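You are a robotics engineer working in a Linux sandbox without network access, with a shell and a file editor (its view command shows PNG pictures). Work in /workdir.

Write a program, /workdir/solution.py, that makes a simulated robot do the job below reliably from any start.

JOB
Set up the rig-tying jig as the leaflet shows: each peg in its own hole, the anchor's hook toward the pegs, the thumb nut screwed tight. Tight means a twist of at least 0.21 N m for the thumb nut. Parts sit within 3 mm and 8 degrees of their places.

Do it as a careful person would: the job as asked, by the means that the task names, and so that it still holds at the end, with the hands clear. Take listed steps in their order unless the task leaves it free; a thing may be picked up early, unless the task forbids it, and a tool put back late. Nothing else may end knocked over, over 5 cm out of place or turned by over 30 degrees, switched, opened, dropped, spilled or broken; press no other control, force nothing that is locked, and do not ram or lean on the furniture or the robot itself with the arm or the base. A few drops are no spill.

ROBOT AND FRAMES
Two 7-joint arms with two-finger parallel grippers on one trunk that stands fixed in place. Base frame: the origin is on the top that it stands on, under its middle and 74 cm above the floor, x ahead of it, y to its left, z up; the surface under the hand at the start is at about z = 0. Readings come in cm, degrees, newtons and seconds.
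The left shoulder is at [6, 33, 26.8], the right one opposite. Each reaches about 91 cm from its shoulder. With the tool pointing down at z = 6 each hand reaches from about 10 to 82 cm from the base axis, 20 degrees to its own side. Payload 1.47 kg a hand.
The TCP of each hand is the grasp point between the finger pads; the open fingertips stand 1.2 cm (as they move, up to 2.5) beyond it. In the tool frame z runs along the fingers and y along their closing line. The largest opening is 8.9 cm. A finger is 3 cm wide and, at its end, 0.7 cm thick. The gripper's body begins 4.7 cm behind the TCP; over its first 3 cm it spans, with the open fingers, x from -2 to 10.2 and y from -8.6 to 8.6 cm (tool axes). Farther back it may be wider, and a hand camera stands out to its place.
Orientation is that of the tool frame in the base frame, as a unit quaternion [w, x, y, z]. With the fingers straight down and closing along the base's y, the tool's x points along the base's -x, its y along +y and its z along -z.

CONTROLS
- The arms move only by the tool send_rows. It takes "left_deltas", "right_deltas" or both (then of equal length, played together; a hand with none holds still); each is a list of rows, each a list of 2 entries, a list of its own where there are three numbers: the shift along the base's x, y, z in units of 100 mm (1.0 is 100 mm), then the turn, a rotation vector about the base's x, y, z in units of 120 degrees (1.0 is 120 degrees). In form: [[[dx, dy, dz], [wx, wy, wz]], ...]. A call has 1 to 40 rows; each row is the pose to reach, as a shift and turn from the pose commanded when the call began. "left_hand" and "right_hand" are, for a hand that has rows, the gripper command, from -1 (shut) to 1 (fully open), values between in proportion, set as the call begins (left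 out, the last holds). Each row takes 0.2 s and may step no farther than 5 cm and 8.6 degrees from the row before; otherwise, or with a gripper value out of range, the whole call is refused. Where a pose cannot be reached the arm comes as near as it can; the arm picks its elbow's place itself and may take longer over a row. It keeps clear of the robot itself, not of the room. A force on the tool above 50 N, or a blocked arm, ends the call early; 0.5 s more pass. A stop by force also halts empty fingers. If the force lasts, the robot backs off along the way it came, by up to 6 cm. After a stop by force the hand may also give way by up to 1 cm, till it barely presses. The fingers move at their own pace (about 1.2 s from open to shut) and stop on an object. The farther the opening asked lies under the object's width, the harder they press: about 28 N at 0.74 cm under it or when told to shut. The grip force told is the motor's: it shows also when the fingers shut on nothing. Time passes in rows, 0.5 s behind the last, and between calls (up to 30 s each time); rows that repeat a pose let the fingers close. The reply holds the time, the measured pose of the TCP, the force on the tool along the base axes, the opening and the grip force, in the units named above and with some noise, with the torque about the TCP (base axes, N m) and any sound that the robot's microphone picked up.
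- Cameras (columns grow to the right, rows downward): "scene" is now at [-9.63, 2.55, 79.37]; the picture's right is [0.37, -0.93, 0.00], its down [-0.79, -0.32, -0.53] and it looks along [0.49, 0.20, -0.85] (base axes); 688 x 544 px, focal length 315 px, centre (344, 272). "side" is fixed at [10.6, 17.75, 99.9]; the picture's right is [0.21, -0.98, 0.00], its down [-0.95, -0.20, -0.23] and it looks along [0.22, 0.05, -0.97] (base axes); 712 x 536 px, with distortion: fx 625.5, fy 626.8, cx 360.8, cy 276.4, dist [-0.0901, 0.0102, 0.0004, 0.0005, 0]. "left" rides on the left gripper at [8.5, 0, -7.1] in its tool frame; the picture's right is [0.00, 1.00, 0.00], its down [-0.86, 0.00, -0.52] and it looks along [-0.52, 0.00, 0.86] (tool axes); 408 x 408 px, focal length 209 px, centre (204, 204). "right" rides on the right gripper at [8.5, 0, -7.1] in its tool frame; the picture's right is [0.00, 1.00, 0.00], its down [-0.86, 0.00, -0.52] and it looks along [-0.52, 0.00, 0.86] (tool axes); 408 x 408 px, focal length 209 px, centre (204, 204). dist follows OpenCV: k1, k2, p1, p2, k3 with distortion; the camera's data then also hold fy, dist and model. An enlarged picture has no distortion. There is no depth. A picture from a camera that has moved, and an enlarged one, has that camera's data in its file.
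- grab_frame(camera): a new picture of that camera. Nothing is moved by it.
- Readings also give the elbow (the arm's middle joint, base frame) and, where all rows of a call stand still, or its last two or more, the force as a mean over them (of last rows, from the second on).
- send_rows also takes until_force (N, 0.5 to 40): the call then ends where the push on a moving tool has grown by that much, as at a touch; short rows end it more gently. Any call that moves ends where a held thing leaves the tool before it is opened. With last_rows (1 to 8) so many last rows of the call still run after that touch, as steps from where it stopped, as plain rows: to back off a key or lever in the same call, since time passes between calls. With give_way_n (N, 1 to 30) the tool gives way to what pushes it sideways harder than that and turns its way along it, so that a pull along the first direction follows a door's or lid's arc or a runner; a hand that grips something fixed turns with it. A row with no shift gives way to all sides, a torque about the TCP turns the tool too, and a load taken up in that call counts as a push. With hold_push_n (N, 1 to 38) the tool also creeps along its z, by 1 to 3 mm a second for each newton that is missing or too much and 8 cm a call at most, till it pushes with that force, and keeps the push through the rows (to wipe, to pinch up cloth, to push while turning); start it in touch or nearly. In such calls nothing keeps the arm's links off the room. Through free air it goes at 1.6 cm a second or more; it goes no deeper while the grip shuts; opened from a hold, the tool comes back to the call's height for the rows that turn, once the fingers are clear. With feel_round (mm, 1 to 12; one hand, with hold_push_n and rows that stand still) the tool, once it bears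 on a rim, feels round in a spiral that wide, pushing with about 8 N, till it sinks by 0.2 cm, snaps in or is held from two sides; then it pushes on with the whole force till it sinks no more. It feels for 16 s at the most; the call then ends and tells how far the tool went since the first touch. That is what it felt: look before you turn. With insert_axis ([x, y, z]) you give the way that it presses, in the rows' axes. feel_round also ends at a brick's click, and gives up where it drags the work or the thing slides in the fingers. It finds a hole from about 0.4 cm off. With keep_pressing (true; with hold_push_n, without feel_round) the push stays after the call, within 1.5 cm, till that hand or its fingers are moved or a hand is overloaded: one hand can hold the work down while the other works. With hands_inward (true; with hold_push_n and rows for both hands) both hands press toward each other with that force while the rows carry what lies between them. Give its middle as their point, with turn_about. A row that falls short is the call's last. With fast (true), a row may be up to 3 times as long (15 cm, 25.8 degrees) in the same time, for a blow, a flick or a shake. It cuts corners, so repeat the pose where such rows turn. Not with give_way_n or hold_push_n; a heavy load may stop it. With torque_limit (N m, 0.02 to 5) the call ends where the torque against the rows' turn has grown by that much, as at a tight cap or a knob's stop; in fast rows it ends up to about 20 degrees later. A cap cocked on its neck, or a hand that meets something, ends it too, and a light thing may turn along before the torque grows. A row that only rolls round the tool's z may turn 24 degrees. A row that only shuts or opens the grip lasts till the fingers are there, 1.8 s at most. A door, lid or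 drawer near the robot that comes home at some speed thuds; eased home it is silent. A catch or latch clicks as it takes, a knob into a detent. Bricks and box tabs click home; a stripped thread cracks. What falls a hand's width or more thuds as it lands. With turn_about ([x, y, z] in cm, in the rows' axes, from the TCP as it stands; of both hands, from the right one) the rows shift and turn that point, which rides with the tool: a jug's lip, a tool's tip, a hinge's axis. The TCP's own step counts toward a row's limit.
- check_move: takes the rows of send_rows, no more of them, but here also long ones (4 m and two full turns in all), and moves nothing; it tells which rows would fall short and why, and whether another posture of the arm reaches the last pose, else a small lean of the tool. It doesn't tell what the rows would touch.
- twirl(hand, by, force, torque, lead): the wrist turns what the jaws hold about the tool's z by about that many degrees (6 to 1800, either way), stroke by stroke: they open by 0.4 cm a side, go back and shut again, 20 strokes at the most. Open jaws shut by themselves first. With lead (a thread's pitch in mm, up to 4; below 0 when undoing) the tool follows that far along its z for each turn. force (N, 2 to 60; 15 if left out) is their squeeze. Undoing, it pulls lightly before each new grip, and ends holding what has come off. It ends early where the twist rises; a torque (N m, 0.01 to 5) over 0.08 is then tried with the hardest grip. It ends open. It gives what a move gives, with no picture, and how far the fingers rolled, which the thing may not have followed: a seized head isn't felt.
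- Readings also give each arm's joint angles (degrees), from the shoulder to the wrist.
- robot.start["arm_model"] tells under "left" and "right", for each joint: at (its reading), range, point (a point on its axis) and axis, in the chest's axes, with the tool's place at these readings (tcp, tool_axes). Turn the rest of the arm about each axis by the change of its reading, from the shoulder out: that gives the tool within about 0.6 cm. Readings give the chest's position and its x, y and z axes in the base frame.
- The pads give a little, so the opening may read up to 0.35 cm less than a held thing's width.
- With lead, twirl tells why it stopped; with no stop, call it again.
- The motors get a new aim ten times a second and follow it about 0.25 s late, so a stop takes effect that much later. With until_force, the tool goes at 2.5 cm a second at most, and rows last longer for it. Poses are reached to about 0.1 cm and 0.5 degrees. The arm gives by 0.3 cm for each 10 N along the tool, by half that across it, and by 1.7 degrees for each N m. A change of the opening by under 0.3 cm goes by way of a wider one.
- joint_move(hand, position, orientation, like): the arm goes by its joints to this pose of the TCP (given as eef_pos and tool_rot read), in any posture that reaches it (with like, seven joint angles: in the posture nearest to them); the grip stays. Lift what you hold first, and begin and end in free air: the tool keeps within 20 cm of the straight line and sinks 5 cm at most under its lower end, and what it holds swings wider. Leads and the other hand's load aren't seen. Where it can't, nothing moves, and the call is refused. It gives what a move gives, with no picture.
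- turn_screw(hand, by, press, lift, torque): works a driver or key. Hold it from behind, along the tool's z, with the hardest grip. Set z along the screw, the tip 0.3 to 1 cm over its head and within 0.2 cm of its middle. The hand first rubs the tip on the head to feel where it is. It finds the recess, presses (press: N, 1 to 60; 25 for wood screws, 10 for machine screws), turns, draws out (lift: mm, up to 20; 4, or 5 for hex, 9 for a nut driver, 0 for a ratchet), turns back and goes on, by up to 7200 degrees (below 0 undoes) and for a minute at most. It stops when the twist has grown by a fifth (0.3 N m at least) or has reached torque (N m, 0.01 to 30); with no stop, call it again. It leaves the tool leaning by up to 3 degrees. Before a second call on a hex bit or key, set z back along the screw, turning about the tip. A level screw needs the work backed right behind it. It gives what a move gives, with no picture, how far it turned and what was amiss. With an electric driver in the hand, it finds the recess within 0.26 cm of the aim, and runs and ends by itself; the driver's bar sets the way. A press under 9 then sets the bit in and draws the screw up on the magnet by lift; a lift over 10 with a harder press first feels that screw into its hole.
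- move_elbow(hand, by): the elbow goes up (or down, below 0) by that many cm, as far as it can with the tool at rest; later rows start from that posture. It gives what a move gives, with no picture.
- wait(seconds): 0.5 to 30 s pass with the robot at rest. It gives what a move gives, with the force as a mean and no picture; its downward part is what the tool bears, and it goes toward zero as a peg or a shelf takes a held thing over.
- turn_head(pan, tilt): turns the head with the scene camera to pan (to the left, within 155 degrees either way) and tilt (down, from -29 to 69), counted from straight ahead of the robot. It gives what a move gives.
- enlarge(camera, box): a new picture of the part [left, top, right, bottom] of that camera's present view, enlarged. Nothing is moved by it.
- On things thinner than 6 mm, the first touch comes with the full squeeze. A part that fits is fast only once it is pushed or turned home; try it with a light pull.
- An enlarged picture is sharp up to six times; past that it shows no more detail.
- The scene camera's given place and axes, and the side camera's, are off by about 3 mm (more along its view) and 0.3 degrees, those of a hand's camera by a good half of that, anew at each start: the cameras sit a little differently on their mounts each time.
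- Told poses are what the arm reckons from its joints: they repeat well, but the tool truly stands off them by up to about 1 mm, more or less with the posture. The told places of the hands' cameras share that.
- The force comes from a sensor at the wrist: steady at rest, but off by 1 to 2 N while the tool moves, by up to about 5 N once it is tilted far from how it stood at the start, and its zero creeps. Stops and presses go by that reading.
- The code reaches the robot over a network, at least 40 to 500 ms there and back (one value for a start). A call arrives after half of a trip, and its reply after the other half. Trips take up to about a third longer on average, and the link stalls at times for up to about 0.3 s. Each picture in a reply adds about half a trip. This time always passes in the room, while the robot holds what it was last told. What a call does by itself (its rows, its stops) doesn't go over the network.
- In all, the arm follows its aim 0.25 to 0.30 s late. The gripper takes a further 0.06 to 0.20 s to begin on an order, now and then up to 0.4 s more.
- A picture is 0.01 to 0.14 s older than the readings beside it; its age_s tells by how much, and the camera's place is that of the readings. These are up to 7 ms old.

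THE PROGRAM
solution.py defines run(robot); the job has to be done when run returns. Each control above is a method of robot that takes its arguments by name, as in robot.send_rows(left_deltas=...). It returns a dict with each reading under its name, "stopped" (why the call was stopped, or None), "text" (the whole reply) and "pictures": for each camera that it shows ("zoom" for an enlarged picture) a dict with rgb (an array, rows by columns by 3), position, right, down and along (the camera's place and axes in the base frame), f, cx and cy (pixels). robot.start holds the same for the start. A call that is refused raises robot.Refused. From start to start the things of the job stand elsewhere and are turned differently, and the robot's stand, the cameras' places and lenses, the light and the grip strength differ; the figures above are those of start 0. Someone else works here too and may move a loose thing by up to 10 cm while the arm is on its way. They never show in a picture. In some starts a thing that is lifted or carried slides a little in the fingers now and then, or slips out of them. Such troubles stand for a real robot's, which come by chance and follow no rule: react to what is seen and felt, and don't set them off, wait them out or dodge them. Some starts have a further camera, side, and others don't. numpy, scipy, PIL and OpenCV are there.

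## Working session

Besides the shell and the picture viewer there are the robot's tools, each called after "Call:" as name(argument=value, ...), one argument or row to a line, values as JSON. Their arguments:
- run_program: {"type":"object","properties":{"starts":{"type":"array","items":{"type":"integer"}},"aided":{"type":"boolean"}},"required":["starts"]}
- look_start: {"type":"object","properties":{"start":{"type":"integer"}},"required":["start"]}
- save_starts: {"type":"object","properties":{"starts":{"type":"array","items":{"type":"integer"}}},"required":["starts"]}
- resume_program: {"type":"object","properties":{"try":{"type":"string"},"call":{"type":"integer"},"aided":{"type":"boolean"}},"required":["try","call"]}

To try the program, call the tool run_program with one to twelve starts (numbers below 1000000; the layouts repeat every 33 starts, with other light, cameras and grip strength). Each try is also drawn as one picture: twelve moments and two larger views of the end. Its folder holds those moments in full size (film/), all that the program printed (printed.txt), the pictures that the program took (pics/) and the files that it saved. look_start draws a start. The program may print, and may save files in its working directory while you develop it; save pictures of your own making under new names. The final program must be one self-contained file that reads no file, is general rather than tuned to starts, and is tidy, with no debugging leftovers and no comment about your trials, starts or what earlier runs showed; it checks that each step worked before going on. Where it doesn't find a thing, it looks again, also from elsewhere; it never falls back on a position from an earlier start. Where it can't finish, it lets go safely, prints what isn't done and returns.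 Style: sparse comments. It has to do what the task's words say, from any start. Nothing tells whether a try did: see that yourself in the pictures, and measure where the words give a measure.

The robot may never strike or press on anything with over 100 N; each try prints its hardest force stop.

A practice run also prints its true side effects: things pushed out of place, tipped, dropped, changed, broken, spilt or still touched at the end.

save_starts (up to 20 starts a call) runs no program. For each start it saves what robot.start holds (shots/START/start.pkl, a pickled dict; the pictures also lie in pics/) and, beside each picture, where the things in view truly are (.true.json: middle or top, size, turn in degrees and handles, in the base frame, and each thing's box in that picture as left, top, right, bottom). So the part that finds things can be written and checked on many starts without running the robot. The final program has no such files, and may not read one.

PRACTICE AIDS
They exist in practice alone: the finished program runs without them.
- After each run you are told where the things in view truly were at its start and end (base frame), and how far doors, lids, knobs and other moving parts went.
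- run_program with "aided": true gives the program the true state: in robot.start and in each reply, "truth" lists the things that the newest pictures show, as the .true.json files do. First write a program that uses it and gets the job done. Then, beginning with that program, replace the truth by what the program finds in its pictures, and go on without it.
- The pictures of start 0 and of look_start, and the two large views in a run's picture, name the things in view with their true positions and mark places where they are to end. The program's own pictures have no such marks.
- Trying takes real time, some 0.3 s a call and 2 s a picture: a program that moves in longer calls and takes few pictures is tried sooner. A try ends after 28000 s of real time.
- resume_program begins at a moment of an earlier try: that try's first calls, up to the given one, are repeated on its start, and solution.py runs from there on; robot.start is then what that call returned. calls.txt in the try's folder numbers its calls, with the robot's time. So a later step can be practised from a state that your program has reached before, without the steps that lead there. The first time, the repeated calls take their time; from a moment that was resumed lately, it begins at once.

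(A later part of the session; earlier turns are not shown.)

```bash
cd /workdir && cat src/c_kit.py src/d_rig.py
```

```text
# ---------------------------------------------------------------- the kit

# The jig's frame lies on the table under the plate's middle; x runs from the anchor to the spindle.
MAT_TOP, PLATE_TOP, SPINDLE_TOP, TENON = 1.2, 3.2, 7.2, 1.2
ANCHOR_X, GUIDE_X, SPINDLE_X = -15.8, 9.6, 14.6
HOLES = [(x, y) for y in (2.8, -2.8) for x in -12.0 + 3.6 * np.arange(6)]
THREAD_LEAD, TIGHT = 1.25, 0.21
BOARD = box((68, 32, MAT_TOP), (0, 5, MAT_TOP / 2))
PLATE = box((36, 11.6, PLATE_TOP - MAT_TOP), (0, 0, (PLATE_TOP + MAT_TOP) / 2))
SPINDLE = rod(0.4, (SPINDLE_X, 0, PLATE_TOP), (SPINDLE_X, 0, SPINDLE_TOP))
RACK = box((9.6, 15.1, 1.4), (-26.2, -0.5, 1.9))
STANDS = [rod(1.1, (7, 12, MAT_TOP), (7, 12, 2.1)), rod(1.5, (23.5, -5.5, MAT_TOP), (23.5, -5.5, 2.1))]
HOLDERS = [box((3.6, 3.6, 1.4), (x, 12, 1.9)) for x in (-15, -7)]
CLEATS = [box((24, 13.2, 0.6), (0, 0, 1.5)), box((37.6, 7, 0.6), (0, 0, 1.5))]
LEVELS = [box((400, 400, 10), (0, 0, -5)), BOARD, PLATE, RACK, *STANDS, *HOLDERS]
SPARE_PEG = rod(0.9, (-29, -0.5, 2.6), (-29, -0.5, 5.9))
LEAFLET = moved([box((47, 20, 34), (0, 10, 17))], shift(0, 22.9, 0) @ turn(X, -30))[0]
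WALL = box((400, 10, 200), (0, 46, 100))
UPRIGHT, OVER = np.eye(4), turn(Y, 180)
ON_BACK, ON_HOOK, ON_SIDES = turn(Y, -90), turn(Y, 58), [turn(X, 90), turn(X, -90)]


def rims(solid, spacing):
    """Points along a solid's sharp edges, each with its piece of edge as a vector."""
    if solid.round:
        count = int(np.clip(2 * np.pi * solid.half[0] / spacing, 12, 48)) // 4 * 4
        ring = turn(Z, np.arange(count) * 360 / count)[:, :3]
        points = np.vstack([(ring[..., 0] + end * Z) * solid.half for end in (-1, 1)])
        pieces = np.vstack([ring[..., 1]] * 2) * 2 * np.pi * solid.half[0] / count
    else:
        points, pieces = [], []
        for axis, a, b in itertools.product(range(3), (-1, 1), (-1, 1)):
            count = int(np.clip(2 * solid.half[axis] / spacing, 2, 60))
            points += [np.roll([t, a, b], axis) * solid.half for t in (np.arange(count) + 0.5) * 2 / count - 1]
            pieces += [np.eye(3)[axis] * 2 * solid.half[axis] / count] * count
    return carry(solid.pose, points), np.array(pieces) @ solid.pose[:3, :3].T


def skin(solid, spacing=0.35):
    """Points spread over a solid's surface, each with its piece of surface as a normal vector."""
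    counts = np.ceil(2 * solid.half / spacing).astype(int)
    cell = 2 * solid.half / counts
    lines = [(np.arange(count) + 0.5) * step - half for count, step, half in zip(counts, cell, solid.half)]
    points, normals = [], []
    for axis, side in itertools.product([2] if solid.round else range(3), (-1, 1)):
        face = np.array(list(itertools.product(*[[side * solid.half[i]] if i == axis else lines[i] for i in range(3)])))
        face = face[np.hypot(face[:, 0], face[:, 1]) < (solid.half[0] - 0.04 if solid.round else np.inf)]
        points.append(face)
        normals.append(np.tile(side * np.eye(3)[axis] * cell.prod() / cell[axis], (len(face), 1)))
    if solid.round:
        ring = turn(Z, np.linspace(0, 360, 3 * counts[0], endpoint=False))[:, :3, 0]
        points += [ring * solid.half + z * Z for z in lines[2]]
        normals += [ring * 2 * np.pi * solid.half[0] / len(ring) * cell[2]] * counts[2]
    return carry(solid.pose, np.vstack(points)), np.vstack(normals) @ solid.pose[:3, :3].T


class Shape:
    """The edges and painted faces of a set of solids; a later solid paints over an earlier one."""

    def __init__(self, solids, spacing=0.25):
        self.solids = solids
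        self.edge, pieces = map(np.vstack, zip(*[rims(solid, spacing) for solid in solids]))
        self.height = self.edge[:, 2].max()
        self.middle = Z * self.height / 2
        self.radius = np.linalg.norm(self.edge - self.middle, axis=1).max()
        cores = []
        for solid in solids:
            count = int(np.round(2 * solid.half[2] / spacing)) * solid.round
            for share, side in itertools.product((np.arange(count) + 0.5) * 2 / max(count, 1) - 1, (-1, 1)):
                way = solid.pose[:3, 2] * solid.half[2]
                cores.append([*(solid.pose[:3, 3] + share * way), *(2 * way / count), side * solid.half[0]])
        self.cores = np.array(cores).reshape(-1, 7)
        self.pieces = np.vstack([pieces, self.cores[:, 3:6]])
        self.faces = {}
        for i, solid in enumerate(solids):
            if solid.paint:
                face = np.hstack(skin(solid))
                for later in solids[i + 1:]:
                    face = face[distance(later, face[:, :3]) > 0.01]
                self.faces[solid.paint] = np.vstack([self.faces.get(solid.paint, face[:0]), face])

    def outline(self, poses, view, cover=()):
        """Edge points in the shape's frame, their pixels, the edges' normals there and their visible lengths."""
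        eye = carry(inverse(poses), view.eye)[..., None, :]
        core, along, radius = self.cores[:, :3], unit(self.cores[:, 3:6]), self.cores[:, 6:]
        across = np.cross(along, eye - core)
        lean = np.clip(radius / np.maximum(np.linalg.norm(across, axis=-1, keepdims=True), 1e-6), -1, 1)
        flank = core + radius * (unit(across) * np.sqrt(1 - lean ** 2) + np.cross(unit(across), along) * lean)
        points = np.concatenate([np.broadcast_to(self.edge, flank.shape[:-2] + self.edge.shape), flank], -2)
        placed = carry(poses, points)
        pixels = view.pixels(placed)
        way = view.pixels(carry(poses, points + self.pieces)) - pixels
        shown = view.shows(pixels) & ~hidden(points, eye, self.solids) & ~hidden(placed, view.eye, cover)
        length = np.linalg.norm(way, axis=-1) / view.scale(placed) * shown
        return points, pixels, unit(way[..., ::-1] * [1, -1]), length

    def patches(self, paint, poses, view, cover=()):
        """Pixels of the faces with this paint, and their visible areas; metal shows its colour only from above."""
        spots, normals = self.faces[paint][:, :3], self.faces[paint][:, 3:]
        eye = carry(inverse(poses), view.eye)[..., None, :]
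        placed = carry(poses, spots)
        pixels = view.pixels(placed)
        area = np.maximum(np.sum(normals * unit(eye - spots), -1), 0) * view.shows(pixels)
        area *= ~hidden(np.broadcast_to(spots, placed.shape), eye, self.solids) & ~hidden(placed, view.eye, cover)
        if paint in ("steel", "brass"):
            area *= np.where(poses[..., 2, :3] @ unit(normals).T > 0.5, 1, 0.3 * (paint == "brass"))
        return pixels, area * np.clip(25 / np.linalg.norm(normals, axis=1).sum(), 1.5, 7)


class Kind(Shape):
    """A kind of part, its frame at its foot with z up as fitted. A pinch is a point, a closing line, a width and a cost."""

    def __init__(self, name, solids, pinches, rests, turns=0, depth=1.0, squeeze=1.0):
        super().__init__(solids)
        self.name, self.rests, self.depth, self.squeeze = name, rests, depth, squeeze
        self.pinches = [(np.array(point, float), axis, width, cost) for point, axis, width, cost in pinches]
        self.round = turns == 0
        self.twins = turn(Z, np.arange(0, 360, 360 / (turns or 24)))
        self.flat = self.height < 0.4
        self.reversible = self.round and not any(rest is OVER for rest in rests)

    def lowest(self, poses):
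        return (poses[..., 2, :3] @ self.edge.T).min(-1) + poses[..., 2, 3]

    def lean(self, pose):
        """How far a pose is tilted from those in which the part rests on a level."""
        up = np.array([np.hypot(*pose[2, :2]), 0, pose[2, 2]]) if self.round else pose[2, :3]
        return min(angle_between((rest @ self.twins)[:, 2, :3], up).min() for rest in self.rests)

    def nearest(self, pose, other):
        """Of the poses that look like this one, the nearest to another."""
        if self.reversible and pose[:3, 2] @ other[:3, 2] < 0:
            pose = pose @ turn(Y, 180, self.middle)
        if self.round:
            return frame(pose[:3, 3], pose[:3, 2], np.cross(other[:3, 1], pose[:3, 2]) + 1e-6)
        return max(pose @ self.twins, key=lambda twin: np.sum(twin[:3, :3] * other[:3, :3]))


def peg(colour):
    solids = [rod(0.4, 0.15, 1.23, colour), rod(0.7, 1.23, 2.2, colour), rod(0.46, 2.38, 2.73, colour),
              rod(0.7, 2.94, 4.46, colour), rod(0.28, 0, 0.15)]
    pinches = [((0, 0, 3.7), Y, 1.4, 0), ((0, 0, 1.7), Y, 1.4, 2), ((0, 0, 2.23), Z, 4.5, 3), ((0, 0, 4.15), Y, 1.4, 4)]
    return Kind(f"{colour} peg", solids, pinches, [UPRIGHT, ON_BACK, OVER], depth=1.5)


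def washer(name, radius, thickness, paint):
    solids = [rod(radius, 0, thickness, paint), rod(0.53, 0, thickness)]
    return Kind(name, solids, [((0, 0, thickness / 2), Y, 2 * radius, 0)], [UPRIGHT], depth=0.5, squeeze=0.45)


PEGS = {colour: peg(colour) for colour in ("red", "yellow", "blue")}
ANCHOR = Kind(
    "anchor",
    [box((1.35, 1.35, 1.24), (0, 0, 0.62)), box((1.96, 1.96, 3.04), (0, 0, 2.76), "steel"),
     rod(0.2, (1, 0, 2.55), (1.78, 0, 2.55), "brass"), rod(0.2, (1.78, 0, 2.57), (2.08, 0, 2.92), "brass"),
     rod(0.2, (2.1, 0, 2.92), (2.1, 0, 3.64), "brass")],
    [((0, 0, 3.2), Y, 2.0, 0), ((0, 0, 1.9), Y, 2.0, 1.5), ((0.65, 0, 3.25), X, 3.3, 2), ((0, 0, 2.14), Z, 4.3, 3)],
    [UPRIGHT, ON_BACK, *ON_SIDES, OVER, ON_HOOK], turns=1, depth=1.2)
GUIDE = Kind(
    "guide",
    [box((0.97, 0.97, 1.22), (0, 0, 0.61), "black"), box((1.56, 1.56, 2.38), (0, 0, 2.41), "black"),
     rod(0.74, (-0.2, 0, 4.33), (0.2, 0, 4.33), "white"), rod(0.41, (-0.2, 0, 4.33), (0.2, 0, 4.33))],
    [((0, 0, z), axis, 1.6, cost) for z, cost in ((2.8, 0), (2.0, 1.5)) for axis in (X, Y)],
    [UPRIGHT, ON_BACK, ON_SIDES[0]], turns=2, depth=0.8)
FELT = washer("felt pad", 2.0, 0.3, "red")
DISC = washer("brake disc", 1.6, 0.2, "steel")
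SPOOL = Kind(
    "spool",
    [rod(2.7, 0, 0.2, "black"), rod(2.55, 0.2, 2.0), rod(2.7, 2.0, 2.2, "black"), rod(2.2, 0, 2.2, "green"),
     rod(0.9, 0, 2.2, "black"), rod(0.55, 0, 2.2)],
    [((0, 0, 1.1), Y, 5.4, 0), ((0, 0, 1.1), Z, 2.2, 3)], [UPRIGHT, ON_BACK], depth=1.2)
NUT = Kind(
    "thumb nut", [rod(0.7, 0, 0.5), rod(1.48, 0.5, 1.5, "brass"), rod(0.43, 0, 1.5)],
    [((0, 0, 1.0), Y, 3.0, 0), ((0, 0, 1.25), Y, 3.0, 1), ((0, 0, 0.75), Y, 3.0, 1), ((0, 0, 0.75), Z, 1.5, 3)], [UPRIGHT, ON_BACK, OVER], depth=0.8)
JIG = Shape([PLATE, SPINDLE, box((1.47, 1.47, 0.2), (ANCHOR_X, 0, PLATE_TOP - 0.1)),
             box((1.07, 1.07, 0.2), (GUIDE_X, 0, PLATE_TOP - 0.1)),
             *[rod(0.43, (x, y, PLATE_TOP - 0.1), (x, y, PLATE_TOP)) for x, y in HOLES]])


def seats(pegs):
    """The steps in the leaflet's order: what goes where, and at what height its foot meets the jig."""
    sunk = PLATE_TOP - TENON
    steps = [(ANCHOR, ANCHOR_X, 0, sunk), (GUIDE, GUIDE_X, 0, sunk)]
    steps += [(PEGS[colour], x, y, sunk) for (x, y), colour in sorted(pegs.items())]
    height = PLATE_TOP
    for kind in (FELT, SPOOL, DISC, NUT):
        steps.append((kind, SPINDLE_X, 0, height))
        height += kind.height
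    return [SimpleNamespace(kind=kind, pose=shift(x, y, z), entry=PLATE_TOP if z == sunk else SPINDLE_TOP,
                            filled=False, tried=False, tight=kind is not NUT, misses=0) for kind, x, y, z in steps]


def where(part):
    return carry(part.pose, part.kind.middle)


class Bench:
    """Where the jig and the parts are believed to be."""

    def __init__(self):
        self.jig = None
        self.seats = []
        self.loose = []

    def missing(self, kind, least=0.0):
        """How many parts of a kind are neither fitted nor found with at least this score."""
        return (sum(seat.kind is kind and not seat.filled for seat in self.seats)
                - sum(part.kind is kind and part.score > least for part in self.loose))

    def fitted(self):
        return [SimpleNamespace(kind=seat.kind, pose=self.jig @ seat.pose) for seat in self.seats if seat.filled]

    def forget(self, part):
        self.loose = [other for other in self.loose if other is not part]

    def supports(self, margin=0.0):
        solids = moved(LEVELS + CLEATS, self.jig)
        for solid in solids:
            solid.half = solid.half + [margin, margin, 0]
        return solids

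    def things(self, but=None):
        solids = moved([SPINDLE, SPARE_PEG, LEAFLET], self.jig)
        for part in self.loose + self.fitted():
            if part is not but:
                solids += moved([solid for solid in part.kind.solids if solid.half.max() > 0.3], part.pose)
        return solids

    def room(self):
        """What an arm on its way keeps clear of."""
        low = box((400, 400, 20), (0, 0, SPINDLE_TOP + 0.3 - 10))
        if self.jig is None:
            return [low, box((40, 400, 28), (66, 0, 14))]
        return [low] + moved([LEAFLET, WALL], self.jig)

    def height(self, points):
        """Height of the surface under these points."""
        local = carry(inverse(self.jig), points)
        height = np.zeros(local.shape[:-1])
        for solid in LEVELS[1:]:
            level = np.concatenate([local[..., :2], np.full_like(local[..., :1], solid.pose[2, 3])], -1)
            height = np.maximum(height, (distance(solid, level) < 0) * (solid.pose[2, 3] + solid.half[2]))
        return height

    def within(self, points):
        """Which points lie where a loose part may be."""
        local = carry(inverse(self.jig), points)
        return (np.abs(local[..., 0]) < 60) & (local[..., 1] < 23.5) & (points[..., 0] > -5)


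# ---------------------------------------------------------------- moving

PARKED = np.array([70.0, -15, -160, 105, 0, 60, 0])
EASY = np.array([40.0, 0, 0, 100, 0, 75, 0])
TRAVEL_HEIGHT, ROOMY = 9.2, 3.8
NO_LOAD = np.zeros((0, 4))


class Rig:
    """The robot with its newest readings; one hand works while the other is parked."""

    def __init__(self, robot, bench):
        self.robot, self.bench, self.now = robot, bench, robot.start
        self.arms = {hand: Arm(robot.start, hand) for hand in HANDS}
        self.parked = {hand: np.vstack(arm.body(PARKED)) for hand, arm in self.arms.items()}
        self.posts = [rod(5.8, -5, 14)] + [moved([POST], shift(*arm.shoulder[:2]))[0] for arm in self.arms.values()]
        self.load = {hand: NO_LOAD for hand in HANDS}
        self.refused = {hand: [] for hand in HANDS}
        self.chance = np.random.default_rng(0)

    def call(self, name, **arguments):
        try:
            reply = getattr(self.robot, name)(**arguments)
        except self.robot.Refused as refusal:
            raise Impasse(f"{name} was refused ({refusal})") from None
        if "left_eef_pos" in reply:
            self.now = reply
        if "left the tool" in (reply.get("stopped") or ""):
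            raise Trouble("a part slipped out of the fingers")
        return reply

    def pose(self, hand):
        pose = shift(*self.now[f"{hand}_eef_pos"])
        pose[:3, :3] = Rotation.from_quat(np.roll(self.now[f"{hand}_tool_rot"], -1)).as_matrix()
        return pose

    def joints(self, hand):
        return np.array(self.now[f"{hand}_joint angles"], float)

    def opening(self, hand):
        return self.now[f"{hand}_grip_width"]

    def squeezing(self, hand):
        return self.now[f"{hand}_finger_force"] > 2.5

    def rows(self, hand, pose, step):
        here = self.pose(hand)
        way, spin = pose[:3, 3] - here[:3, 3], turn_between(here, pose)
        count = int(min(max(np.linalg.norm(way) / step, np.linalg.norm(spin) / 5) + 1, 38))
        return [[(way * share / 10).tolist(), (spin * share / 120).tolist()] for share in np.arange(1, count + 1) / count]

    def can_slide(self, hand, pose, *further):
        rows = self.rows(hand, pose, 2.0) + [self.rows(hand, later, 2.0)[-1] for later in further]
        return "short" not in self.call("check_move", **{f"{hand}_deltas": rows})["text"]

    def slide(self, hand, pose, step=2.0, **options):
        """Moves the tool in a straight line; tells whether it got there."""
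        rows = self.rows(hand, pose, step)
        reply = self.call("send_rows", **{f"{hand}_deltas": rows + rows[-1:]}, **options)
        return not reply["stopped"] and np.linalg.norm(self.pose(hand)[:3, 3] - pose[:3, 3]) < 0.3

    def settle(self, hand, pose, times):
        for _ in range(times):
            if (apart(self.pose(hand), pose) > [0.05, 0.5]).any():
                self.slide(hand, pose, step=0.2)

    def stay(self, hand, rows=2, **options):
        return self.call("send_rows", **{f"{hand}_deltas": [[[0, 0, 0], [0, 0, 0]]] * rows}, **options)

    def set_opening(self, hand, width):
        self.stay(hand, 1, **{f"{hand}_hand": float(np.clip(2 * width / FULL_OPENING - 1, -1, 1))})

    def hover(self, hand, pose, load=None):
        """The pose above this one from which the hand may travel."""
        group = carry_balls(pose, np.vstack([HAND_BALLS, self.load[hand] if load is None else load]))
        return shift(z=max(TRAVEL_HEIGHT - (group[:, 2] - group[:, 3]).min(), 0)) @ pose

    def rise(self, hand):
        for ahead in (0.0, 1.0, 3.0):
            here = self.pose(hand)
            above = self.hover(hand, here)
            if above[2, 3] < here[2, 3] + 0.5 or self.slide(hand, shift(x=ahead) @ above):
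                return
        raise Trouble(f"the {hand} hand could not be lifted")

    def robot_gap(self, hand, body, other):
        moving = np.concatenate(body[2:], -2)
        return np.min([self.arms[hand].own_gap(body), ball_gap(moving, other), ball_gap(moving, MAST) + 2.5], 0)

    def postures(self, hand, pose, near, least=0.3):
        """The usable joint angles for a pose, and their costs."""
        arm = self.arms[hand]
        found = arm.postures(pose)
        for refused in self.refused[hand]:
            found = found[np.abs(found - refused).max(1) > 20]
        if len(found) == 0:
            return found, np.zeros(0)
        body = arm.body(found)
        gap = self.robot_gap(hand, body, self.parked[other_hand(hand)])
        clear = solid_gap(np.concatenate(body[2:7], -2), self.bench.room())
        cost = (np.abs(found - near) @ [3, 3, 3, 3, 2, 2, 1.5] + np.abs(found - EASY) @ [0, 0, 4, 0, 2, 0, 0]) / 1000
        cost += np.maximum(25 - arm.slack(found), 0) ** 2 / 150 + np.maximum(25 - found[:, 3], 0) / 10
        cost += 0.6 * np.maximum(5 - gap, 0) + 2.5 * np.maximum(2.5 - gap, 0) + 0.5 * np.maximum(3 - clear, 0)
        usable = (gap > least) & (clear > -1)
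        return found[usable], cost[usable]

    def roomy_posture(self, hand, pose, near):
        found, cost = self.postures(hand, pose, near, least=ROOMY)
        return SimpleNamespace(joints=found[cost.argmin()], cost=cost.min()) if len(found) else None

    def gaps(self, hand, joints):
        """Gaps to the robot, to the things on the table and to what stands behind them, at each of these postures."""
        arm, other = self.arms[hand], other_hand(hand)
        body = arm.body(joints)
        moving = np.concatenate(body[2:] + [carry_balls(arm.pose(joints), self.load[hand])], -2)
        low, *behind = self.bench.room()
        return np.stack([self.robot_gap(hand, body, np.vstack(self.arms[other].body(self.joints(other)))),
                         solid_gap(moving, [low]), solid_gap(moving, behind, 6.0)], -1)

    def route(self, hand, goal, direct):
        """Postures that lead to the goal by straight moves of the joints."""
        start, arm = self.joints(hand), self.arms[hand]
        needed = np.minimum(self.gaps(hand, np.array([start, goal])).min(0) - 0.4, [3.0, 0.8, 4.0])

        def free(a, b):
            return (self.gaps(hand, np.linspace(a, b, int(np.abs(a - b).max() / 6) + 3)) >= needed).all()

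        if direct and free(start, goal):
            return [goal]
        for spread in (8, 15, 25, 40, 60):
            stops = start + self.chance.uniform(0.1, 0.9, (150, 1)) * (goal - start)
            stops += self.chance.normal(0, spread, (150, 7))
            stops = stops[(arm.slack(stops) > 8) & (self.gaps(hand, stops) > [3.5, 2.5, 5.0]).all(1)]
            stops = stops[np.argsort(np.linalg.norm(stops - start, axis=1) + np.linalg.norm(stops - goal, axis=1))][:25]
            firsts, lasts = [], []
            for stop in stops:
                first, last = free(start, stop), free(stop, goal)
                if first and last:
                    return [stop, goal]
                firsts, lasts = firsts + [stop] * int(first), lasts + [stop] * int(last)
            for first, last in itertools.product(firsts[:5], lasts[:5]):
                if free(first, last):
                    return [first, last, goal]
        raise Impasse(f"no way was found for the {hand} arm")

    def swing(self, hand, joints, pose=None, halvings=5):
        """One straight move of the joints; in halves where the tool's path bends much or the whole is refused."""
        start = self.joints(hand)
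        path = self.arms[hand].pose(np.linspace(start, joints, 9))
        points, pose = path[:, :3, 3], path[-1] if pose is None else pose
        bend = np.linalg.norm(points - np.linspace(points[0], points[-1], 9), axis=1).max()
        if not halvings or (bend < 14 and points[:, 2].min() > points[[0, -1], 2].min() - 3.5):
            try:
                reply = self.call("joint_move", hand=hand, position=pose[:3, 3].tolist(), like=joints.tolist(),
                                  orientation=np.roll(Rotation.from_matrix(pose[:3, :3]).as_quat(), 1).tolist())
                if np.linalg.norm(self.pose(hand)[:3, 3] - pose[:3, 3]) > 2:
                    raise Trouble(f"the {hand} arm was held up ({reply['stopped']})")
                return
            except Impasse:
                if not halvings or np.abs(joints - start).max() < 10 or self.gaps(hand, joints)[0] < ROOMY:
                    raise
        self.swing(hand, (start + joints) / 2, None, halvings - 1)
        self.swing(hand, joints, pose, halvings - 1)

    def travel(self, hand, joints, pose=None):
        """Tells whether the arm got there; a posture to which no way is found is avoided from then on."""
        self.rise(hand)
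        if self.opening(hand) > 3.7 and not self.squeezing(hand):
            self.set_opening(hand, 3.0)
        for attempt in range(3):
            try:
                *stops, goal = self.route(hand, joints, direct=attempt == 0)
                for stop in stops:
                    self.swing(hand, stop)
                self.swing(hand, goal, pose)
                return True
            except Impasse:
                if self.gaps(hand, self.joints(hand))[0] < 3.5 and self.pose(hand)[0, 3] < 35:
                    self.slide(hand, shift(3, 0, 1) @ self.pose(hand))
        self.refused[hand].append(joints)
        return False

    def body(self):
        return np.vstack([MAST] + [group for hand, arm in self.arms.items() for group in arm.body(self.joints(hand))])

    def is_parked(self, hand):
        return np.abs(self.joints(hand) - PARKED).max() < 20

    def park(self, hand):
        if not (self.is_parked(hand) or self.travel(hand, PARKED) or self.travel(hand, PARKED)):
            raise Trouble(f"the {hand} arm could not be parked")

    def park_both(self):
        for hand in sorted(HANDS, key=lambda hand: self.pose(hand)[2, 3], reverse=True):
            self.park(hand)

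    def go(self, hand, pose, joints):
        self.park(other_hand(hand))
        return self.travel(hand, joints, pose)


def other_hand(hand):
    return HANDS[1 - HANDS.index(hand)]
```

```bash
cd /workdir && cat src/g_eyes.py
```

```text
# ---------------------------------------------------------------- looking

SURE = 6.5


def blocked(points, eye, group, margin):
    """Which points have one of the balls between them and the eye."""
    way = (eye - points)[:, None]
    offset = group[:, :3] - points[:, None]
    share = np.clip(np.sum(offset * way, -1) / np.sum(way * way, -1), 0, 1)
    miss = np.linalg.norm(offset - share[..., None] * way, axis=-1) - group[:, 3]
    return ((miss < margin) & (np.linalg.norm(group[:, :3] - eye, axis=1) > 14)).any(1)


class Eyes:
    """Takes pictures and keeps the bench up to date with them."""

    def __init__(self, rig, bench):
        self.rig, self.bench = rig, bench
        self.full = {camera: View.of(rig.now["pictures"][camera]) for camera in ("scene", *HANDS)}
        self.lens = {hand: inverse(rig.pose(hand)) @ self.full[hand].pose for hand in HANDS}
        self.mounts = {camera: np.eye(4) for camera in self.full}
        self.jigs, self.phantoms = {}, []

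    def camera(self, hand, tool):
        view = copy.copy(self.full[hand])
        view.pose = tool @ self.lens[hand]
        return view

    def zoom(self, camera, corner, size):
        corner = np.clip(corner, 0, self.full[camera].size - size)
        reply = self.rig.call("enlarge", camera=camera, box=[int(edge) for edge in (*corner, *(corner + size))])
        return View.of(reply["pictures"]["zoom"], self.mounts[camera])

    def look(self, hand, point, reach):
        """An enlarged picture from the hand of what lies within reach of a point."""
        view = self.camera(hand, self.rig.pose(hand))
        half = int(np.clip(1.1 * reach * view.scale(point), view.size.min() / 12, view.size.min() / 2))
        return self.zoom(hand, view.pixels(point).astype(int) - half, 2 * half)

    def mosaic(self, points, times=5):
        """Enlarged pictures from the head of the region round these points, joined into one."""
        full = self.full["scene"]
        pixels = full.pixels(points)
        low, high = np.maximum(pixels.min(0), 0).astype(int), np.minimum(pixels.max(0), full.size).astype(int)
        size, tile = tuple((high - low) * times), full.size // times
        whole = View(np.zeros((*size[::-1], 3), np.uint8), full.pose @ self.mounts["scene"], full.focal * times,
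                     (full.centre + 0.5 - low) * times - 0.5, np.zeros(size[::-1], np.uint8))
        hull = cv2.convexHull(pixels.astype(np.float32))
        for corner in itertools.product(*map(range, low, high, tile - 2)):
            if cv2.intersectConvexConvex(hull, np.float32(corner + tile * [[0, 0], [1, 0], [1, 1], [0, 1]]))[0] > 60:
                piece = self.zoom("scene", np.array(corner) - 1, tile)
                warp = whole.lens @ inverse(piece.lens)
                there = cv2.warpPerspective(piece.valid, warp, size, flags=cv2.INTER_NEAREST) > 0
                whole.rgb[there] = cv2.warpPerspective(piece.rgb, warp, size, borderMode=cv2.BORDER_REPLICATE)[there]
                whole.valid[there] = 1
        return whole

    def region(self, xs, ys, zs):
        return carry(self.bench.jig, list(itertools.product(xs, ys, zs)))

    def fingers(self, hand):
        opening = self.rig.opening(hand)
        solids = [box((3.3, 1.5, 6), (0, side * (opening / 2 + 0.78), finger_tip(opening) - 2.97)) for side in (1, -1)]
        return moved(solids + [box((5.8, 12, 4), (0, 0, -6.6))], self.rig.pose(hand))

    def find_jig(self):
        for pan, tilt in ((0, 60), (35, 55), (-35, 55), (0, 45)):
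            self.rig.call("turn_head", pan=pan, tilt=tilt)
            self.rig.call("wait", seconds=0.5)
            self.full["scene"] = View.of(self.rig.call("grab_frame", camera="scene")["pictures"]["scene"])
            try:
                self.bench.jig = glimpse_jig(self.full["scene"])
                view = self.mosaic(self.region((-21, 21), (-9, 9), (2, 5)), 3)
                seen = [fit_jig(view, self.bench.jig @ turn(Z, yaw), 2.5, np.arange(-4, 4.1, 0.5)) for yaw in (0, 180)]
            except Trouble:
                continue
            pose, share = max(seen, key=lambda fitted: fitted[1])
            if share > 0.55:
                self.bench.jig = frame(pose[:3, 3] * [1, 1, 0], Z, pose[:3, 0])
                return view
        raise Trouble("the jig was not found")

    def calibrate_hand(self, hand):
        """Looks at the jig from three sides, turning only the wrist."""
        rig, ways = self.rig, []
        for x, yaw in itertools.product((-6, 0, 6), range(0, 360, 15)):
            tool = self.bench.jig @ shift(x, 0, 14) @ turn(Z, yaw) @ DOWN
            way = rig.roomy_posture(hand, tool, EASY * [1, 1, 1, 1, 1, 1, 0] - [0, 0, 0, 0, 0, 0, 120])
            if way and way.joints[6] < -100:
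                ways.append((way.cost + abs(x) / 30, tool, way.joints))
        if not ways:
            raise Trouble(f"the {hand} hand does not reach over the jig")
        _, tool, joints = min(ways, key=lambda way: way[0])
        sense = np.sign(rig.arms[hand].axis[6] @ rig.arms[hand].tool[:3, 2])
        views, covers = [], []
        for roll in (0, 120, 240):
            if not rig.go(hand, tool @ turn(Z, sense * roll), joints + [0, 0, 0, 0, 0, 0, roll]):
                raise Trouble(f"the {hand} hand does not get over the jig")
            rig.set_opening(hand, FULL_OPENING)
            views.append(self.look(hand, tool[:3, 3] - 11 * Z, 9))
            covers.append(self.fingers(hand))
        self.mounts[hand], jig = calibrate(views, covers, self.bench.jig, [0.2] * 6, [1, 1, 0.02, 0.1, 0.1, 2])
        self.jigs[hand] = frame(jig[:3, 3] * [1, 1, 0], Z, jig[:3, 0])
        mean = np.mean(list(self.jigs.values()), 0)
        self.bench.jig = frame(mean[:3, 3], Z, mean[:3, 0])

    def jig_for(self, hand):
        """The jig's pose as this arm reckons it."""
        return self.jigs.get(hand, self.bench.jig)

    def calibrate_head(self, view):
        self.mounts["scene"], _ = calibrate([view], [()], self.bench.jig, [0.35] * 6, [0.02] * 3 + [0.05] * 3)

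    def viewpoint(self, point, distance_to, cells, leans, yaws):
        """The hand and pose from which most of the cells round a point are seen."""
        rig, options = self.rig, []
        for hand, yaw, lean in itertools.product(HANDS, yaws, leans):
            tool = turn(Z, yaw) @ DOWN @ turn(Y, lean)
            lens = tool @ self.lens[hand]
            tool[:3, 3] = point - distance_to * unit(lens[:3, :3] @ [0, -0.28, 1]) - lens[:3, 3]
            tool = rig.hover(hand, tool)
            way = rig.roomy_posture(hand, tool, EASY if rig.is_parked(hand) else rig.joints(hand))
            if way and solid_gap(carry_balls(tool, HAND_BALLS), self.bench.room()) > 1.5:
                view = self.camera(hand, tool)
                body = np.vstack([MAST, rig.parked[other_hand(hand)], *rig.arms[hand].body(way.joints)[:7]])
                seen = (np.abs(view.pixels(cells) / view.size - [0.5, 0.35]) < 0.24).all(1) & ~blocked(cells, view.eye, body, 1.0)
                merit = np.log(seen.sum() + 0.1) - 0.15 * way.cost - 0.3 * rig.is_parked(hand)
                options.append(SimpleNamespace(merit=merit, hand=hand, tool=tool, joints=way.joints, seen=seen))
        return max(options, key=lambda option: option.merit, default=None)

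    def visit(self, point, distance_to, cells=None, leans=(20, 0, -15), yaws=range(0, 360, 30)):
        """Brings an open hand to where its camera sees a point."""
        for _ in range(4):
            viewpoint = self.viewpoint(point, distance_to, point[None] if cells is None else cells, leans, yaws)
            if viewpoint and self.rig.go(viewpoint.hand, viewpoint.tool, viewpoint.joints):
                self.rig.set_opening(viewpoint.hand, FULL_OPENING)
                return viewpoint
            distance_to, leans = distance_to + 3, (20, 0, -15, -30)
        raise Trouble("no hand gets to where it would see that place")

    def wide_look(self, hand):
        size = self.full[hand].size
        return self.zoom(hand, (size * [0.2, 0.05]).astype(int), (size * 0.6).astype(int))

    def read_leaflet(self):
        plan = read_plan(self.mosaic(self.region((-2, 25), (22, 30), (0, 12))))
        plan = plan or read_plan(self.mosaic(self.region((-35, 35), (20, 42), (0, 28))))
        for point in self.region((12, 0, -12), [26], [5]):
            with suppress(Trouble):
                facing = [heading(self.bench.jig[:3, 1])]
                plan = plan or read_plan(self.wide_look(self.visit(point, 26, leans=(-25,), yaws=facing).hand))
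        if not plan:
            raise Trouble("the leaflet could not be read")
        return plan

    def spot(self, view, cover=()):
        """Adds the loose parts that a view shows to those known, as many of each kind as are needed."""
        bench, body = self.bench, self.rig.body()
        found, cues = list(bench.loose), {}
        wanted = {seat.kind: None for seat in bench.seats if not seat.filled}
        for kind in wanted:
            for paint in [paint for paint in kind.faces if paint not in ("green", "white")]:
                cues[paint] = seeds(view, bench, paint) if paint not in cues else cues[paint]
                points = view.on_level(cues[paint], 2.0)
                for pixel in cues[paint][~blocked(points, view.eye, body, -0.7)][:14]:
                    sure = [part for part in found if part.edges > 0.7 and part.paint > 0.6 and part.kind is kind]
                    if any(np.linalg.norm(view.pixels(where(part)) - pixel) < part.kind.radius * view.scale(where(part)) for part in sure):
                        continue
                    try:
                        found.append(identify(view, bench, kind, pixel, 2.2, cover))
                    except Trouble:
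                        continue
        bench.loose, fixed = [], bench.fitted() + [SimpleNamespace(kind=Shape([SPINDLE]), pose=bench.jig)]
        for part in sorted(filter(plausible, found), key=lambda part: -part.score):
            doubted = sum(kind is part.kind and np.linalg.norm(point - where(part)) < 2 for kind, point in self.phantoms)
            clear = not any(overlap(part, other) for other in bench.loose + ([] if part.seat else fixed))
            if clear and bench.missing(part.kind) > 0 and doubted < 1 + (part.score > SURE):
                bench.loose.append(part)

    def search(self, kinds):
        """Looks over the table from the head, then with a hand wherever needed, till no part of these kinds is missing."""
        rig, bench = self.rig, self.bench
        rig.park_both()
        view = self.mosaic(self.region((-50, 50), (-27, 22), (0, 4)))
        cells = self.region(np.arange(-48, 49, 3), np.arange(-27, 21, 3), [1.5])
        cells = cells[np.linalg.norm(cells[:, None] - rig.body()[:, :3], axis=-1).min(1) > 8]
        unseen = blocked(cells, view.eye, rig.body(), 1.5) | ~view.shows(view.pixels(cells))
        bench.loose = [part for part in bench.loose if blocked(where(part)[None], view.eye, rig.body(), 1.5)[0]]
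        self.spot(view)
        likely = np.exp(-np.maximum(distance(moved([BOARD], bench.jig)[0], cells) - 4, 0) / 3)
        for unseen, least in ((unseen & (likely > 0.05), SURE), (likely > 0.01, 0.0)):
            while unseen.any() and any(bench.missing(kind, least) > 0 for kind in kinds):
                crowd = np.exp(-np.sum((cells[:, None] - cells) ** 2, -1) / 120) @ (unseen * likely)
                point = cells[(crowd * unseen).argmax()]
                with suppress(Trouble):
                    viewpoint = self.visit(point, 28, cells[unseen])
                    unseen[unseen] = ~viewpoint.seen
                    self.spot(self.wide_look(viewpoint.hand), self.fingers(viewpoint.hand))
                unseen &= np.linalg.norm(cells - point, axis=1) > 4

    def refresh(self, hand, part):
        """Looks closely at a loose part; where it has gone, looks round for it."""
        kind, before = part.kind, where(part)
        cover = self.fingers(hand)
        if part.seat:
            seen = self.check_seat(hand, part.seat)
        else:
            view = self.look(hand, before, kind.radius + 2)
            seen = identify(view, self.bench, kind, view.pixels(before), 1.5, cover, [part.pose])
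        if plausible(seen):
            vars(part).update(vars(seen), pose=kind.nearest(seen.pose, part.pose), close=True)
            return
        self.doubt(part)
        self.spot(self.look(hand, before, 13), cover)
        raise Trouble(f"the {kind.name} is not where it was")

    def doubt(self, part):
        self.bench.forget(part)
        self.phantoms.append((part.kind, where(part)))

    def jig_here(self, hand, point, cover):
        """The jig's pose near a point as the hand's camera has it; the plate has a little play between its cleats."""
        jig, view = self.jig_for(hand), self.look(hand, point, 8)
        cover = cover + [solid for part in self.bench.fitted() for solid in moved(part.kind.solids, part.pose)]
        belief = staying(jig, carry(inverse(jig), point), np.eye(3), [0.15, 0.15, 0.08, 0.05, 0.05, 0.3])
        poses = [fit(view, JIG, shift(*step) @ jig, belief, cover) for step in 0.25 * np.array([0 * X, X, -X, Y, -Y])]
        merits = [match(view, JIG, pose, 0.1, cover).share - 0.03 * np.linalg.norm(belief(pose)) for pose in poses]
        return poses[np.argmax(merits)] if max(merits) > 0.45 else jig

    def check_seat(self, hand, seat):
        """Sees whether a seat's part sits in it, and if not, how it stands there."""
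        kind, cover, pose = seat.kind, self.fingers(hand), self.bench.jig @ seat.pose
        jig = self.jig_here(hand, pose[:3, 3], cover + moved(kind.solids, pose))
        pose, cover, found = jig @ seat.pose, cover + moved([PLATE], jig), []
        near = close_up(self.look(hand, carry(pose, kind.middle), kind.radius + 2.5), kind, carry(pose, kind.middle))
        yaws = [0] if kind.round else range(0, 360 // len(kind.twins), 90)
        for lift, yaw in itertools.product(np.arange(0, seat.entry - seat.pose[2, 3] + 0.3, 0.45), yaws):
            start = pose @ shift(z=lift) @ turn(Z, yaw)
            upright = staying(start, 0 * Z, np.eye(3), [0.08, 0.08, 0.3, 1, 1, 3])
            found.append(judge(near, kind, fit(near, kind, start, upright, cover), cover))
            found[-1].score -= 0.1 * abs(found[-1].score) * bool(lift or yaw)
        seen = max(found, key=lambda sighting: sighting.score)
        seen.seat = seat
        seen.home = plausible(seen) and seen.pose[2, 3] < pose[2, 3] + 0.3 and likeness(kind, seen.pose, pose) < 7
        return seen

    def review(self, seat, hand=None):
        """Checks a seat, from where a hand is or from nearby; what seems amiss is looked at from other sides."""
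        point, yaws = carry(self.bench.jig @ seat.pose, seat.kind.middle), np.arange(0, 360, 30)
        for _ in range(3):
            hand = hand or self.visit(point, 18, leans=(-12,), yaws=yaws).hand
            seen = self.check_seat(hand, seat)
            if seen.home:
                break
            hand, yaws = None, yaws[np.abs(wrap(yaws + 90 - heading(self.rig.pose(hand)[:3, 1]))) > 50]
        return seen


def overlap(part, other):
    return min(distance(solid, carry(part.pose, part.kind.edge[::3] * 0.7 + part.kind.middle * 0.3)).min()
               for solid in moved(other.kind.solids, other.pose)) < 0
```

```bash
cd /workdir && cat src/h_job.py
```

```text
# ---------------------------------------------------------------- the job

TRIES = 12
ABOVE_ENTRY, WASHER_DROP, NUT_REST = 0.7, 0.6, 0.8
TWIST = 1.45 * TIGHT


class Job:
    """Brings the parts to their seats one by one, checking each step."""

    def __init__(self, robot):
        self.bench = Bench()
        self.rig = Rig(robot, self.bench)
        self.eyes = Eyes(self.rig, self.bench)
        self.planner = Planner(self.rig, self.bench)
        self.hold = None

    def prepare(self):
        eyes = self.eyes
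        self.rig.park_both()
        view = eyes.find_jig()
        for hand in HANDS:
            try:
                eyes.calibrate_hand(hand)
            except Trouble as trouble:
                print(f"The {hand} camera keeps its given place: {trouble}.")
        eyes.calibrate_head(view)
        self.rig.park_both()
        self.bench.seats = seats(eyes.read_leaflet())

    def approach(self, part, seat):
        """Brings an open hand over a part; gives the plan as a close look corrects it, or None if there is no grip."""
        rig, planner, eyes = self.rig, self.planner, self.eyes
        for _ in range(10):
            plan = planner.taking(part, seat)
            if not plan and part.close:
                return None
            if not plan:
                eyes.refresh(eyes.visit(where(part), 20).hand, part)
            elif rig.go(plan.hand, plan.above, plan.joints):
                rig.set_opening(plan.hand, max(plan.grip.opening, plan.grip.width + 1.6))
                before = part.pose
                eyes.refresh(plan.hand, part)
                tool = part.pose @ inverse(before) @ plan.tool
                if (apart(tool, plan.tool) < [1.0, 6]).all() and planner.is_clear(part, tool, plan.grip, False, plan.slack):
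                    if rig.opening(plan.hand) > plan.grip.opening + 0.3:
                        rig.set_opening(plan.hand, plan.grip.opening)
                    if rig.can_slide(plan.hand, tool):
                        plan.tool = tool
                        return plan
                    planner.shunned.append((plan.hand, plan.tool))
        raise Trouble(f"no grip on the {part.kind.name} held up at a close look")

    def push(self, part):
        """Pushes a part out of a tight place with the fingertips."""
        rig, plan = self.rig, self.planner.pushing(part)
        if not plan:
            self.forgive()
            self.bench.forget(part)
            raise Trouble(f"the {part.kind.name} can't be taken where it lies")
        hand, end = plan.hand, shift(*plan.way) @ plan.tool
        self.planner.shunned.append((hand, plan.tool))
        if not rig.go(hand, plan.above, plan.joints):
            raise Trouble(f"the hand did not get behind the {part.kind.name}")
        rig.set_opening(hand, 0.1)
        if not rig.can_slide(hand, plan.tool, end) or not rig.slide(hand, plan.tool, step=0.35, until_force=5):
            raise Trouble(f"the fingers did not get behind the {part.kind.name}")
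        rig.slide(hand, end, step=0.15, until_force=8)
        part.pose, part.close = shift(*(rig.pose(hand) - plan.tool)[:3, 3] * [0.9, 0.9, 0]) @ part.pose, False
        rig.slide(hand, shift(*-0.3 * unit(plan.way)) @ rig.pose(hand))
        self.eyes.refresh(self.eyes.visit(where(part), 20).hand, part)

    def make_room(self, part):
        """Sets aside a loose part that may be in the fingers' way, or else pushes the part itself into the open."""
        for other in self.bench.loose:
            plan = other is not part and np.linalg.norm(where(other) - where(part)) < 6.5 and self.approach(other, None)
            if plan:
                self.take(other, plan)
                return self.set_down()
        self.push(part)

    def take(self, part, plan):
        rig, hand, kind, grip = self.rig, plan.hand, part.kind, copy.copy(plan.grip)
        rig.settle(hand, shift(z=rig.pose(hand)[2, 3] - plan.tool[2, 3]) @ plan.tool, 1)
        rig.slide(hand, plan.tool, step=0.35, until_force=6)
        if apart(rig.pose(hand), plan.tool)[0] > 0.4:
            self.planner.shunned.append((hand, plan.tool))
            raise Trouble(f"the fingers met something on their way to the {kind.name}")
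        if grip.cost > 1:
            rig.settle(hand, plan.tool, 2)
        rig.set_opening(hand, grip.width - kind.squeeze)
        if not rig.squeezing(hand):
            self.eyes.doubt(part)
        if not rig.squeezing(hand) or not -0.55 < rig.opening(hand) - grip.width < 0.35:
            rig.set_opening(hand, max(grip.opening, rig.opening(hand) + 0.7))
            self.planner.shunned.append((hand, plan.tool))
            raise Trouble(f"the fingers did not close well on the {kind.name}")
        grip.pose = inverse(rig.pose(hand)) @ plan.tool @ grip.pose
        grip.pose[1, 3] = plan.grip.pose[1, 3]
        self.hold = SimpleNamespace(hand=hand, part=part, kind=kind, grip=grip)
        self.bench.forget(part)
        if not kind.flat:
            self.inspect(lifted=False)
        if kind is NUT and distance(SPINDLE, carry(inverse(self.bench.jig), where(part))) < 0.5:
            self.unscrew(hand)
        rig.rise(hand)
        self.inspect()

    def held_pose(self):
        return self.rig.pose(self.hold.hand) @ self.hold.grip.pose

    def inspect(self, lifted=True):
        """Sees how the part sits in the fingers; tells whether it showed clearly."""
        hold, rig = self.hold, self.rig
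        if not rig.squeezing(hold.hand):
            raise Trouble(f"the {hold.kind.name} slipped out of the fingers")
        view = self.eyes.look(hold.hand, carry(self.held_pose(), hold.kind.middle), hold.kind.radius + 1.5)
        cover = self.eyes.fingers(hold.hand) + self.bench.things()
        rig.load[hold.hand] = load_of(hold.kind, hold.grip.pose)
        try:
            seen = in_hand(view, hold.kind, rig.pose(hold.hand), hold.grip.pose, cover, lifted)
        except Trouble:
            return False
        if seen.edges > 0.4 and (not lifted or (apart(seen.pose, self.held_pose()) > [0.15, 1.5]).any()):
            hold.grip.pose = inverse(rig.pose(hold.hand)) @ seen.pose
        return seen.edges > 0.4

    def carry_to(self, goal):
        """Brings the held part over the best of a goal's poses and gives that one."""
        hold, rig, planner = self.hold, self.rig, self.planner
        for _ in range(8):
            way = planner.placing(hold.hand, hold.part, hold.grip, goal, rig.joints(hold.hand))
            if not way:
                break
            if rig.go(hold.hand, way.above, way.joints):
                self.inspect()
                tool = way.target @ inverse(hold.grip.pose)
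                if (apart(tool, way.tool) < [1.0, 5]).all() and planner.is_clear(hold.part, tool, hold.grip, placing=True):
                    if rig.can_slide(hold.hand, tool):
                        return way.target
                    planner.shunned.append((hold.hand, way.tool))
        raise Trouble(f"the {hold.kind.name} can't be put there as it is held")

    def let_go(self):
        hold, self.hold = self.hold, None
        self.rig.load[hold.hand] = NO_LOAD
        self.rig.set_opening(hold.hand, hold.grip.opening)
        self.rig.rise(hold.hand)

    def set_down(self):
        """Puts the held part gently on a free place of the mat."""
        hold, rig = self.hold, self.rig
        target = self.carry_to(self.planner.stopover(hold.part))
        tool = target @ inverse(hold.grip.pose)
        rig.slide(hold.hand, shift(z=1.0) @ tool, step=0.5, until_force=6)
        rig.slide(hold.hand, shift(z=-0.5) @ tool, step=0.06, until_force=3)
        vars(hold.part).update(pose=shift(z=MAT_TOP - hold.kind.lowest(target)) @ target, close=False, seat=None)
        self.bench.loose.append(hold.part)
        self.let_go()

    def aim(self, seat):
        """Holds the part just over its seat, by sight; gives the height of its foot when it is home."""
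        hold, rig, eyes = self.hold, self.rig, self.eyes
        jig, raised = eyes.jig_for(hold.hand), seat.pose @ shift(z=seat.entry - seat.pose[2, 3] + ABOVE_ENTRY)

        def tool():
            return hold.kind.nearest(jig @ raised, self.held_pose()) @ inverse(hold.grip.pose)

        for _ in range(3):
            rig.slide(hold.hand, tool(), step=0.5, until_force=6)
            if not self.inspect():
                raise Trouble(f"the {hold.kind.name} does not sit in the fingers as it should")
            cover = eyes.fingers(hold.hand) + moved(hold.kind.solids, self.held_pose())
            jig = eyes.jig_here(hold.hand, carry(jig, raised[:3, 3]), cover)
            if (apart(rig.pose(hold.hand), tool()) < [0.5, 3]).all():
                break
        rig.settle(hold.hand, tool(), 4)
        return (jig @ seat.pose)[2, 3]

    def insert(self, seat):
        """Lowers the held part into its seat, feeling for the hole if it meets the rim."""
        hold, rig = self.hold, self.rig
        rest = WASHER_DROP if hold.kind.flat else NUT_REST if hold.kind is NUT else 0.0
        beyond, push = (0.0, 4) if hold.kind.flat else (0.5, 9)

        def to_go():
            return self.held_pose()[2, 3] - home - rest

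        def lower(force):
            rig.slide(hold.hand, shift(z=-to_go() - beyond) @ rig.pose(hold.hand), step=0.1, until_force=force)

        for _ in range(3):
            home = self.aim(seat)
            lower(0.7 * push)
            if to_go() > (0.4 if hold.kind.flat else 0.15):
                rig.stay(hold.hand, hold_push_n=push, feel_round=4, insert_axis=[0, 0, -1])
                if to_go() > 0.15:
                    lower(push + 1)
            if to_go() < (0.2 if hold.kind is NUT else 0.4):
                return
            clear = max(seat.entry + ABOVE_ENTRY - self.held_pose()[2, 3], 0.3)
            rig.slide(hold.hand, shift(z=clear) @ rig.pose(hold.hand), step=0.3)
        raise Trouble(f"the {hold.kind.name} did not go into its place")

    def screw(self, seat):
        """Turns the nut down; tells whether the twist rose to where it is tight."""
        rig, hand, tip = self.rig, self.hold.hand, finger_tip(self.hold.grip.width)
        tips = carry(rig.pose(hand), tip * Z) * [1, 1, 0] + (seat.pose[2, 3] + 0.65) * Z
        rig.load[hand] = NO_LOAD
        for angle in (360, *[1440] * 7):
            stopped = rig.call("twirl", hand=hand, by=angle, lead=THREAD_LEAD, torque=TWIST)["stopped"]
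            if "torque asked" in (stopped or ""):
                return True
            rig.slide(hand, frame(tips + tip * Z, -Z, rig.pose(hand)[:3, 0]), step=0.1, until_force=6)
        return False

    def unscrew(self, hand):
        for _ in range(6):
            self.rig.call("twirl", hand=hand, by=-1440, lead=-THREAD_LEAD, torque=2 * TWIST)
            if self.rig.squeezing(hand):
                return
        raise Trouble("the thumb nut did not come off")

    def confirm(self, seat, hand=None):
        """Looks whether a seat's part is home; one that sits there wrongly counts as loose."""
        seat.filled = False
        seen = self.eyes.review(seat, hand)
        seat.filled = bool(seen.home and seat.tight)
        self.bench.loose = [part for part in self.bench.loose if part.seat is not seat]
        if not seat.filled and plausible(seen):
            self.bench.loose.append(seen)

    def fill(self, seat, attempt):
        """One attempt to bring a part to its seat, or at least to where it can be taken better."""
        bench, kind = self.bench, seat.kind
        if seat.tried and bench.missing(kind) > 0:
            self.confirm(seat)
        if seat.filled:
            return
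        if not any(part.kind is kind for part in bench.loose):
            self.eyes.search([kind] if attempt else [other.kind for other in bench.seats])
        parts = [part for part in bench.loose if part.kind is kind]
        if not parts:
            self.eyes.phantoms.clear()
            raise Trouble(f"the {kind.name} was not found")
        part = min(parts, key=lambda part: np.linalg.norm(where(part) - carry(bench.jig, seat.pose[:3, 3])) - 50 * part.pose[2, 2])
        plan = self.approach(part, seat)
        if not plan:
            return self.make_room(part)
        self.take(part, plan)
        if not plan.goal.seat:
            return self.set_down()
        try:
            self.carry_to(plan.goal)
            seat.tried = True
            self.insert(seat)
        except Trouble:
            seat.misses += 1
            raise
        if kind is NUT:
            seat.tight = self.screw(seat)
        self.let_go()
        self.confirm(seat, plan.hand)

    def forgive(self):
        """Lets the poses that failed be tried again."""
        self.planner.shunned.clear()
        self.rig.refused = {hand: [] for hand in HANDS}

    def recover(self):
        """Leaves both hands empty and over the work."""
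        rig, hold = self.rig, self.hold
        for _ in range(2):
            try:
                if self.hold and rig.squeezing(hold.hand):
                    rig.rise(hold.hand)
                    self.set_down()
            except Trouble:
                self.forgive()
        while self.hold and rig.squeezing(hold.hand) and rig.slide(
                hold.hand, shift(z=-8) @ rig.pose(hold.hand), step=0.25, until_force=4):
            pass
        if self.hold:
            self.let_go()
        for hand in HANDS:
            rig.rise(hand)

    def complete(self, seat):
        for attempt in range(TRIES):
            try:
                self.fill(seat, attempt)
            except Trouble as trouble:
                print(f"Trying again: {trouble}.")
                with suppress(Trouble):
                    self.recover()
            if seat.filled:
                return self.forgive()
        raise Trouble(f"the {seat.kind.name} could not be fitted")

    def work(self):
        self.prepare()
        for _ in range(3):
            for seat in self.bench.seats:
                if not seat.filled:
                    self.complete(seat)
            for seat in self.bench.seats:
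                if seat.entry == PLATE_TOP or seat.kind is NUT:
                    self.confirm(seat)
            if all(seat.filled for seat in self.bench.seats):
                return
        raise Trouble("not all parts stayed in their places")


def run(robot):
    job = Job(robot)
    try:
        job.work()
        print("The jig is set up.")
    except Trouble as trouble:
        left = ", ".join(seat.kind.name for seat in job.bench.seats if not seat.filled)
        print(f"Stopped because {trouble}. Not done: {left or ('the last check' if job.bench.seats else 'the whole jig')}.")
    try:
        job.recover()
        job.rig.park_both()
    except Trouble as trouble:
        print(f"The hands could not be parked: {trouble}.")
```

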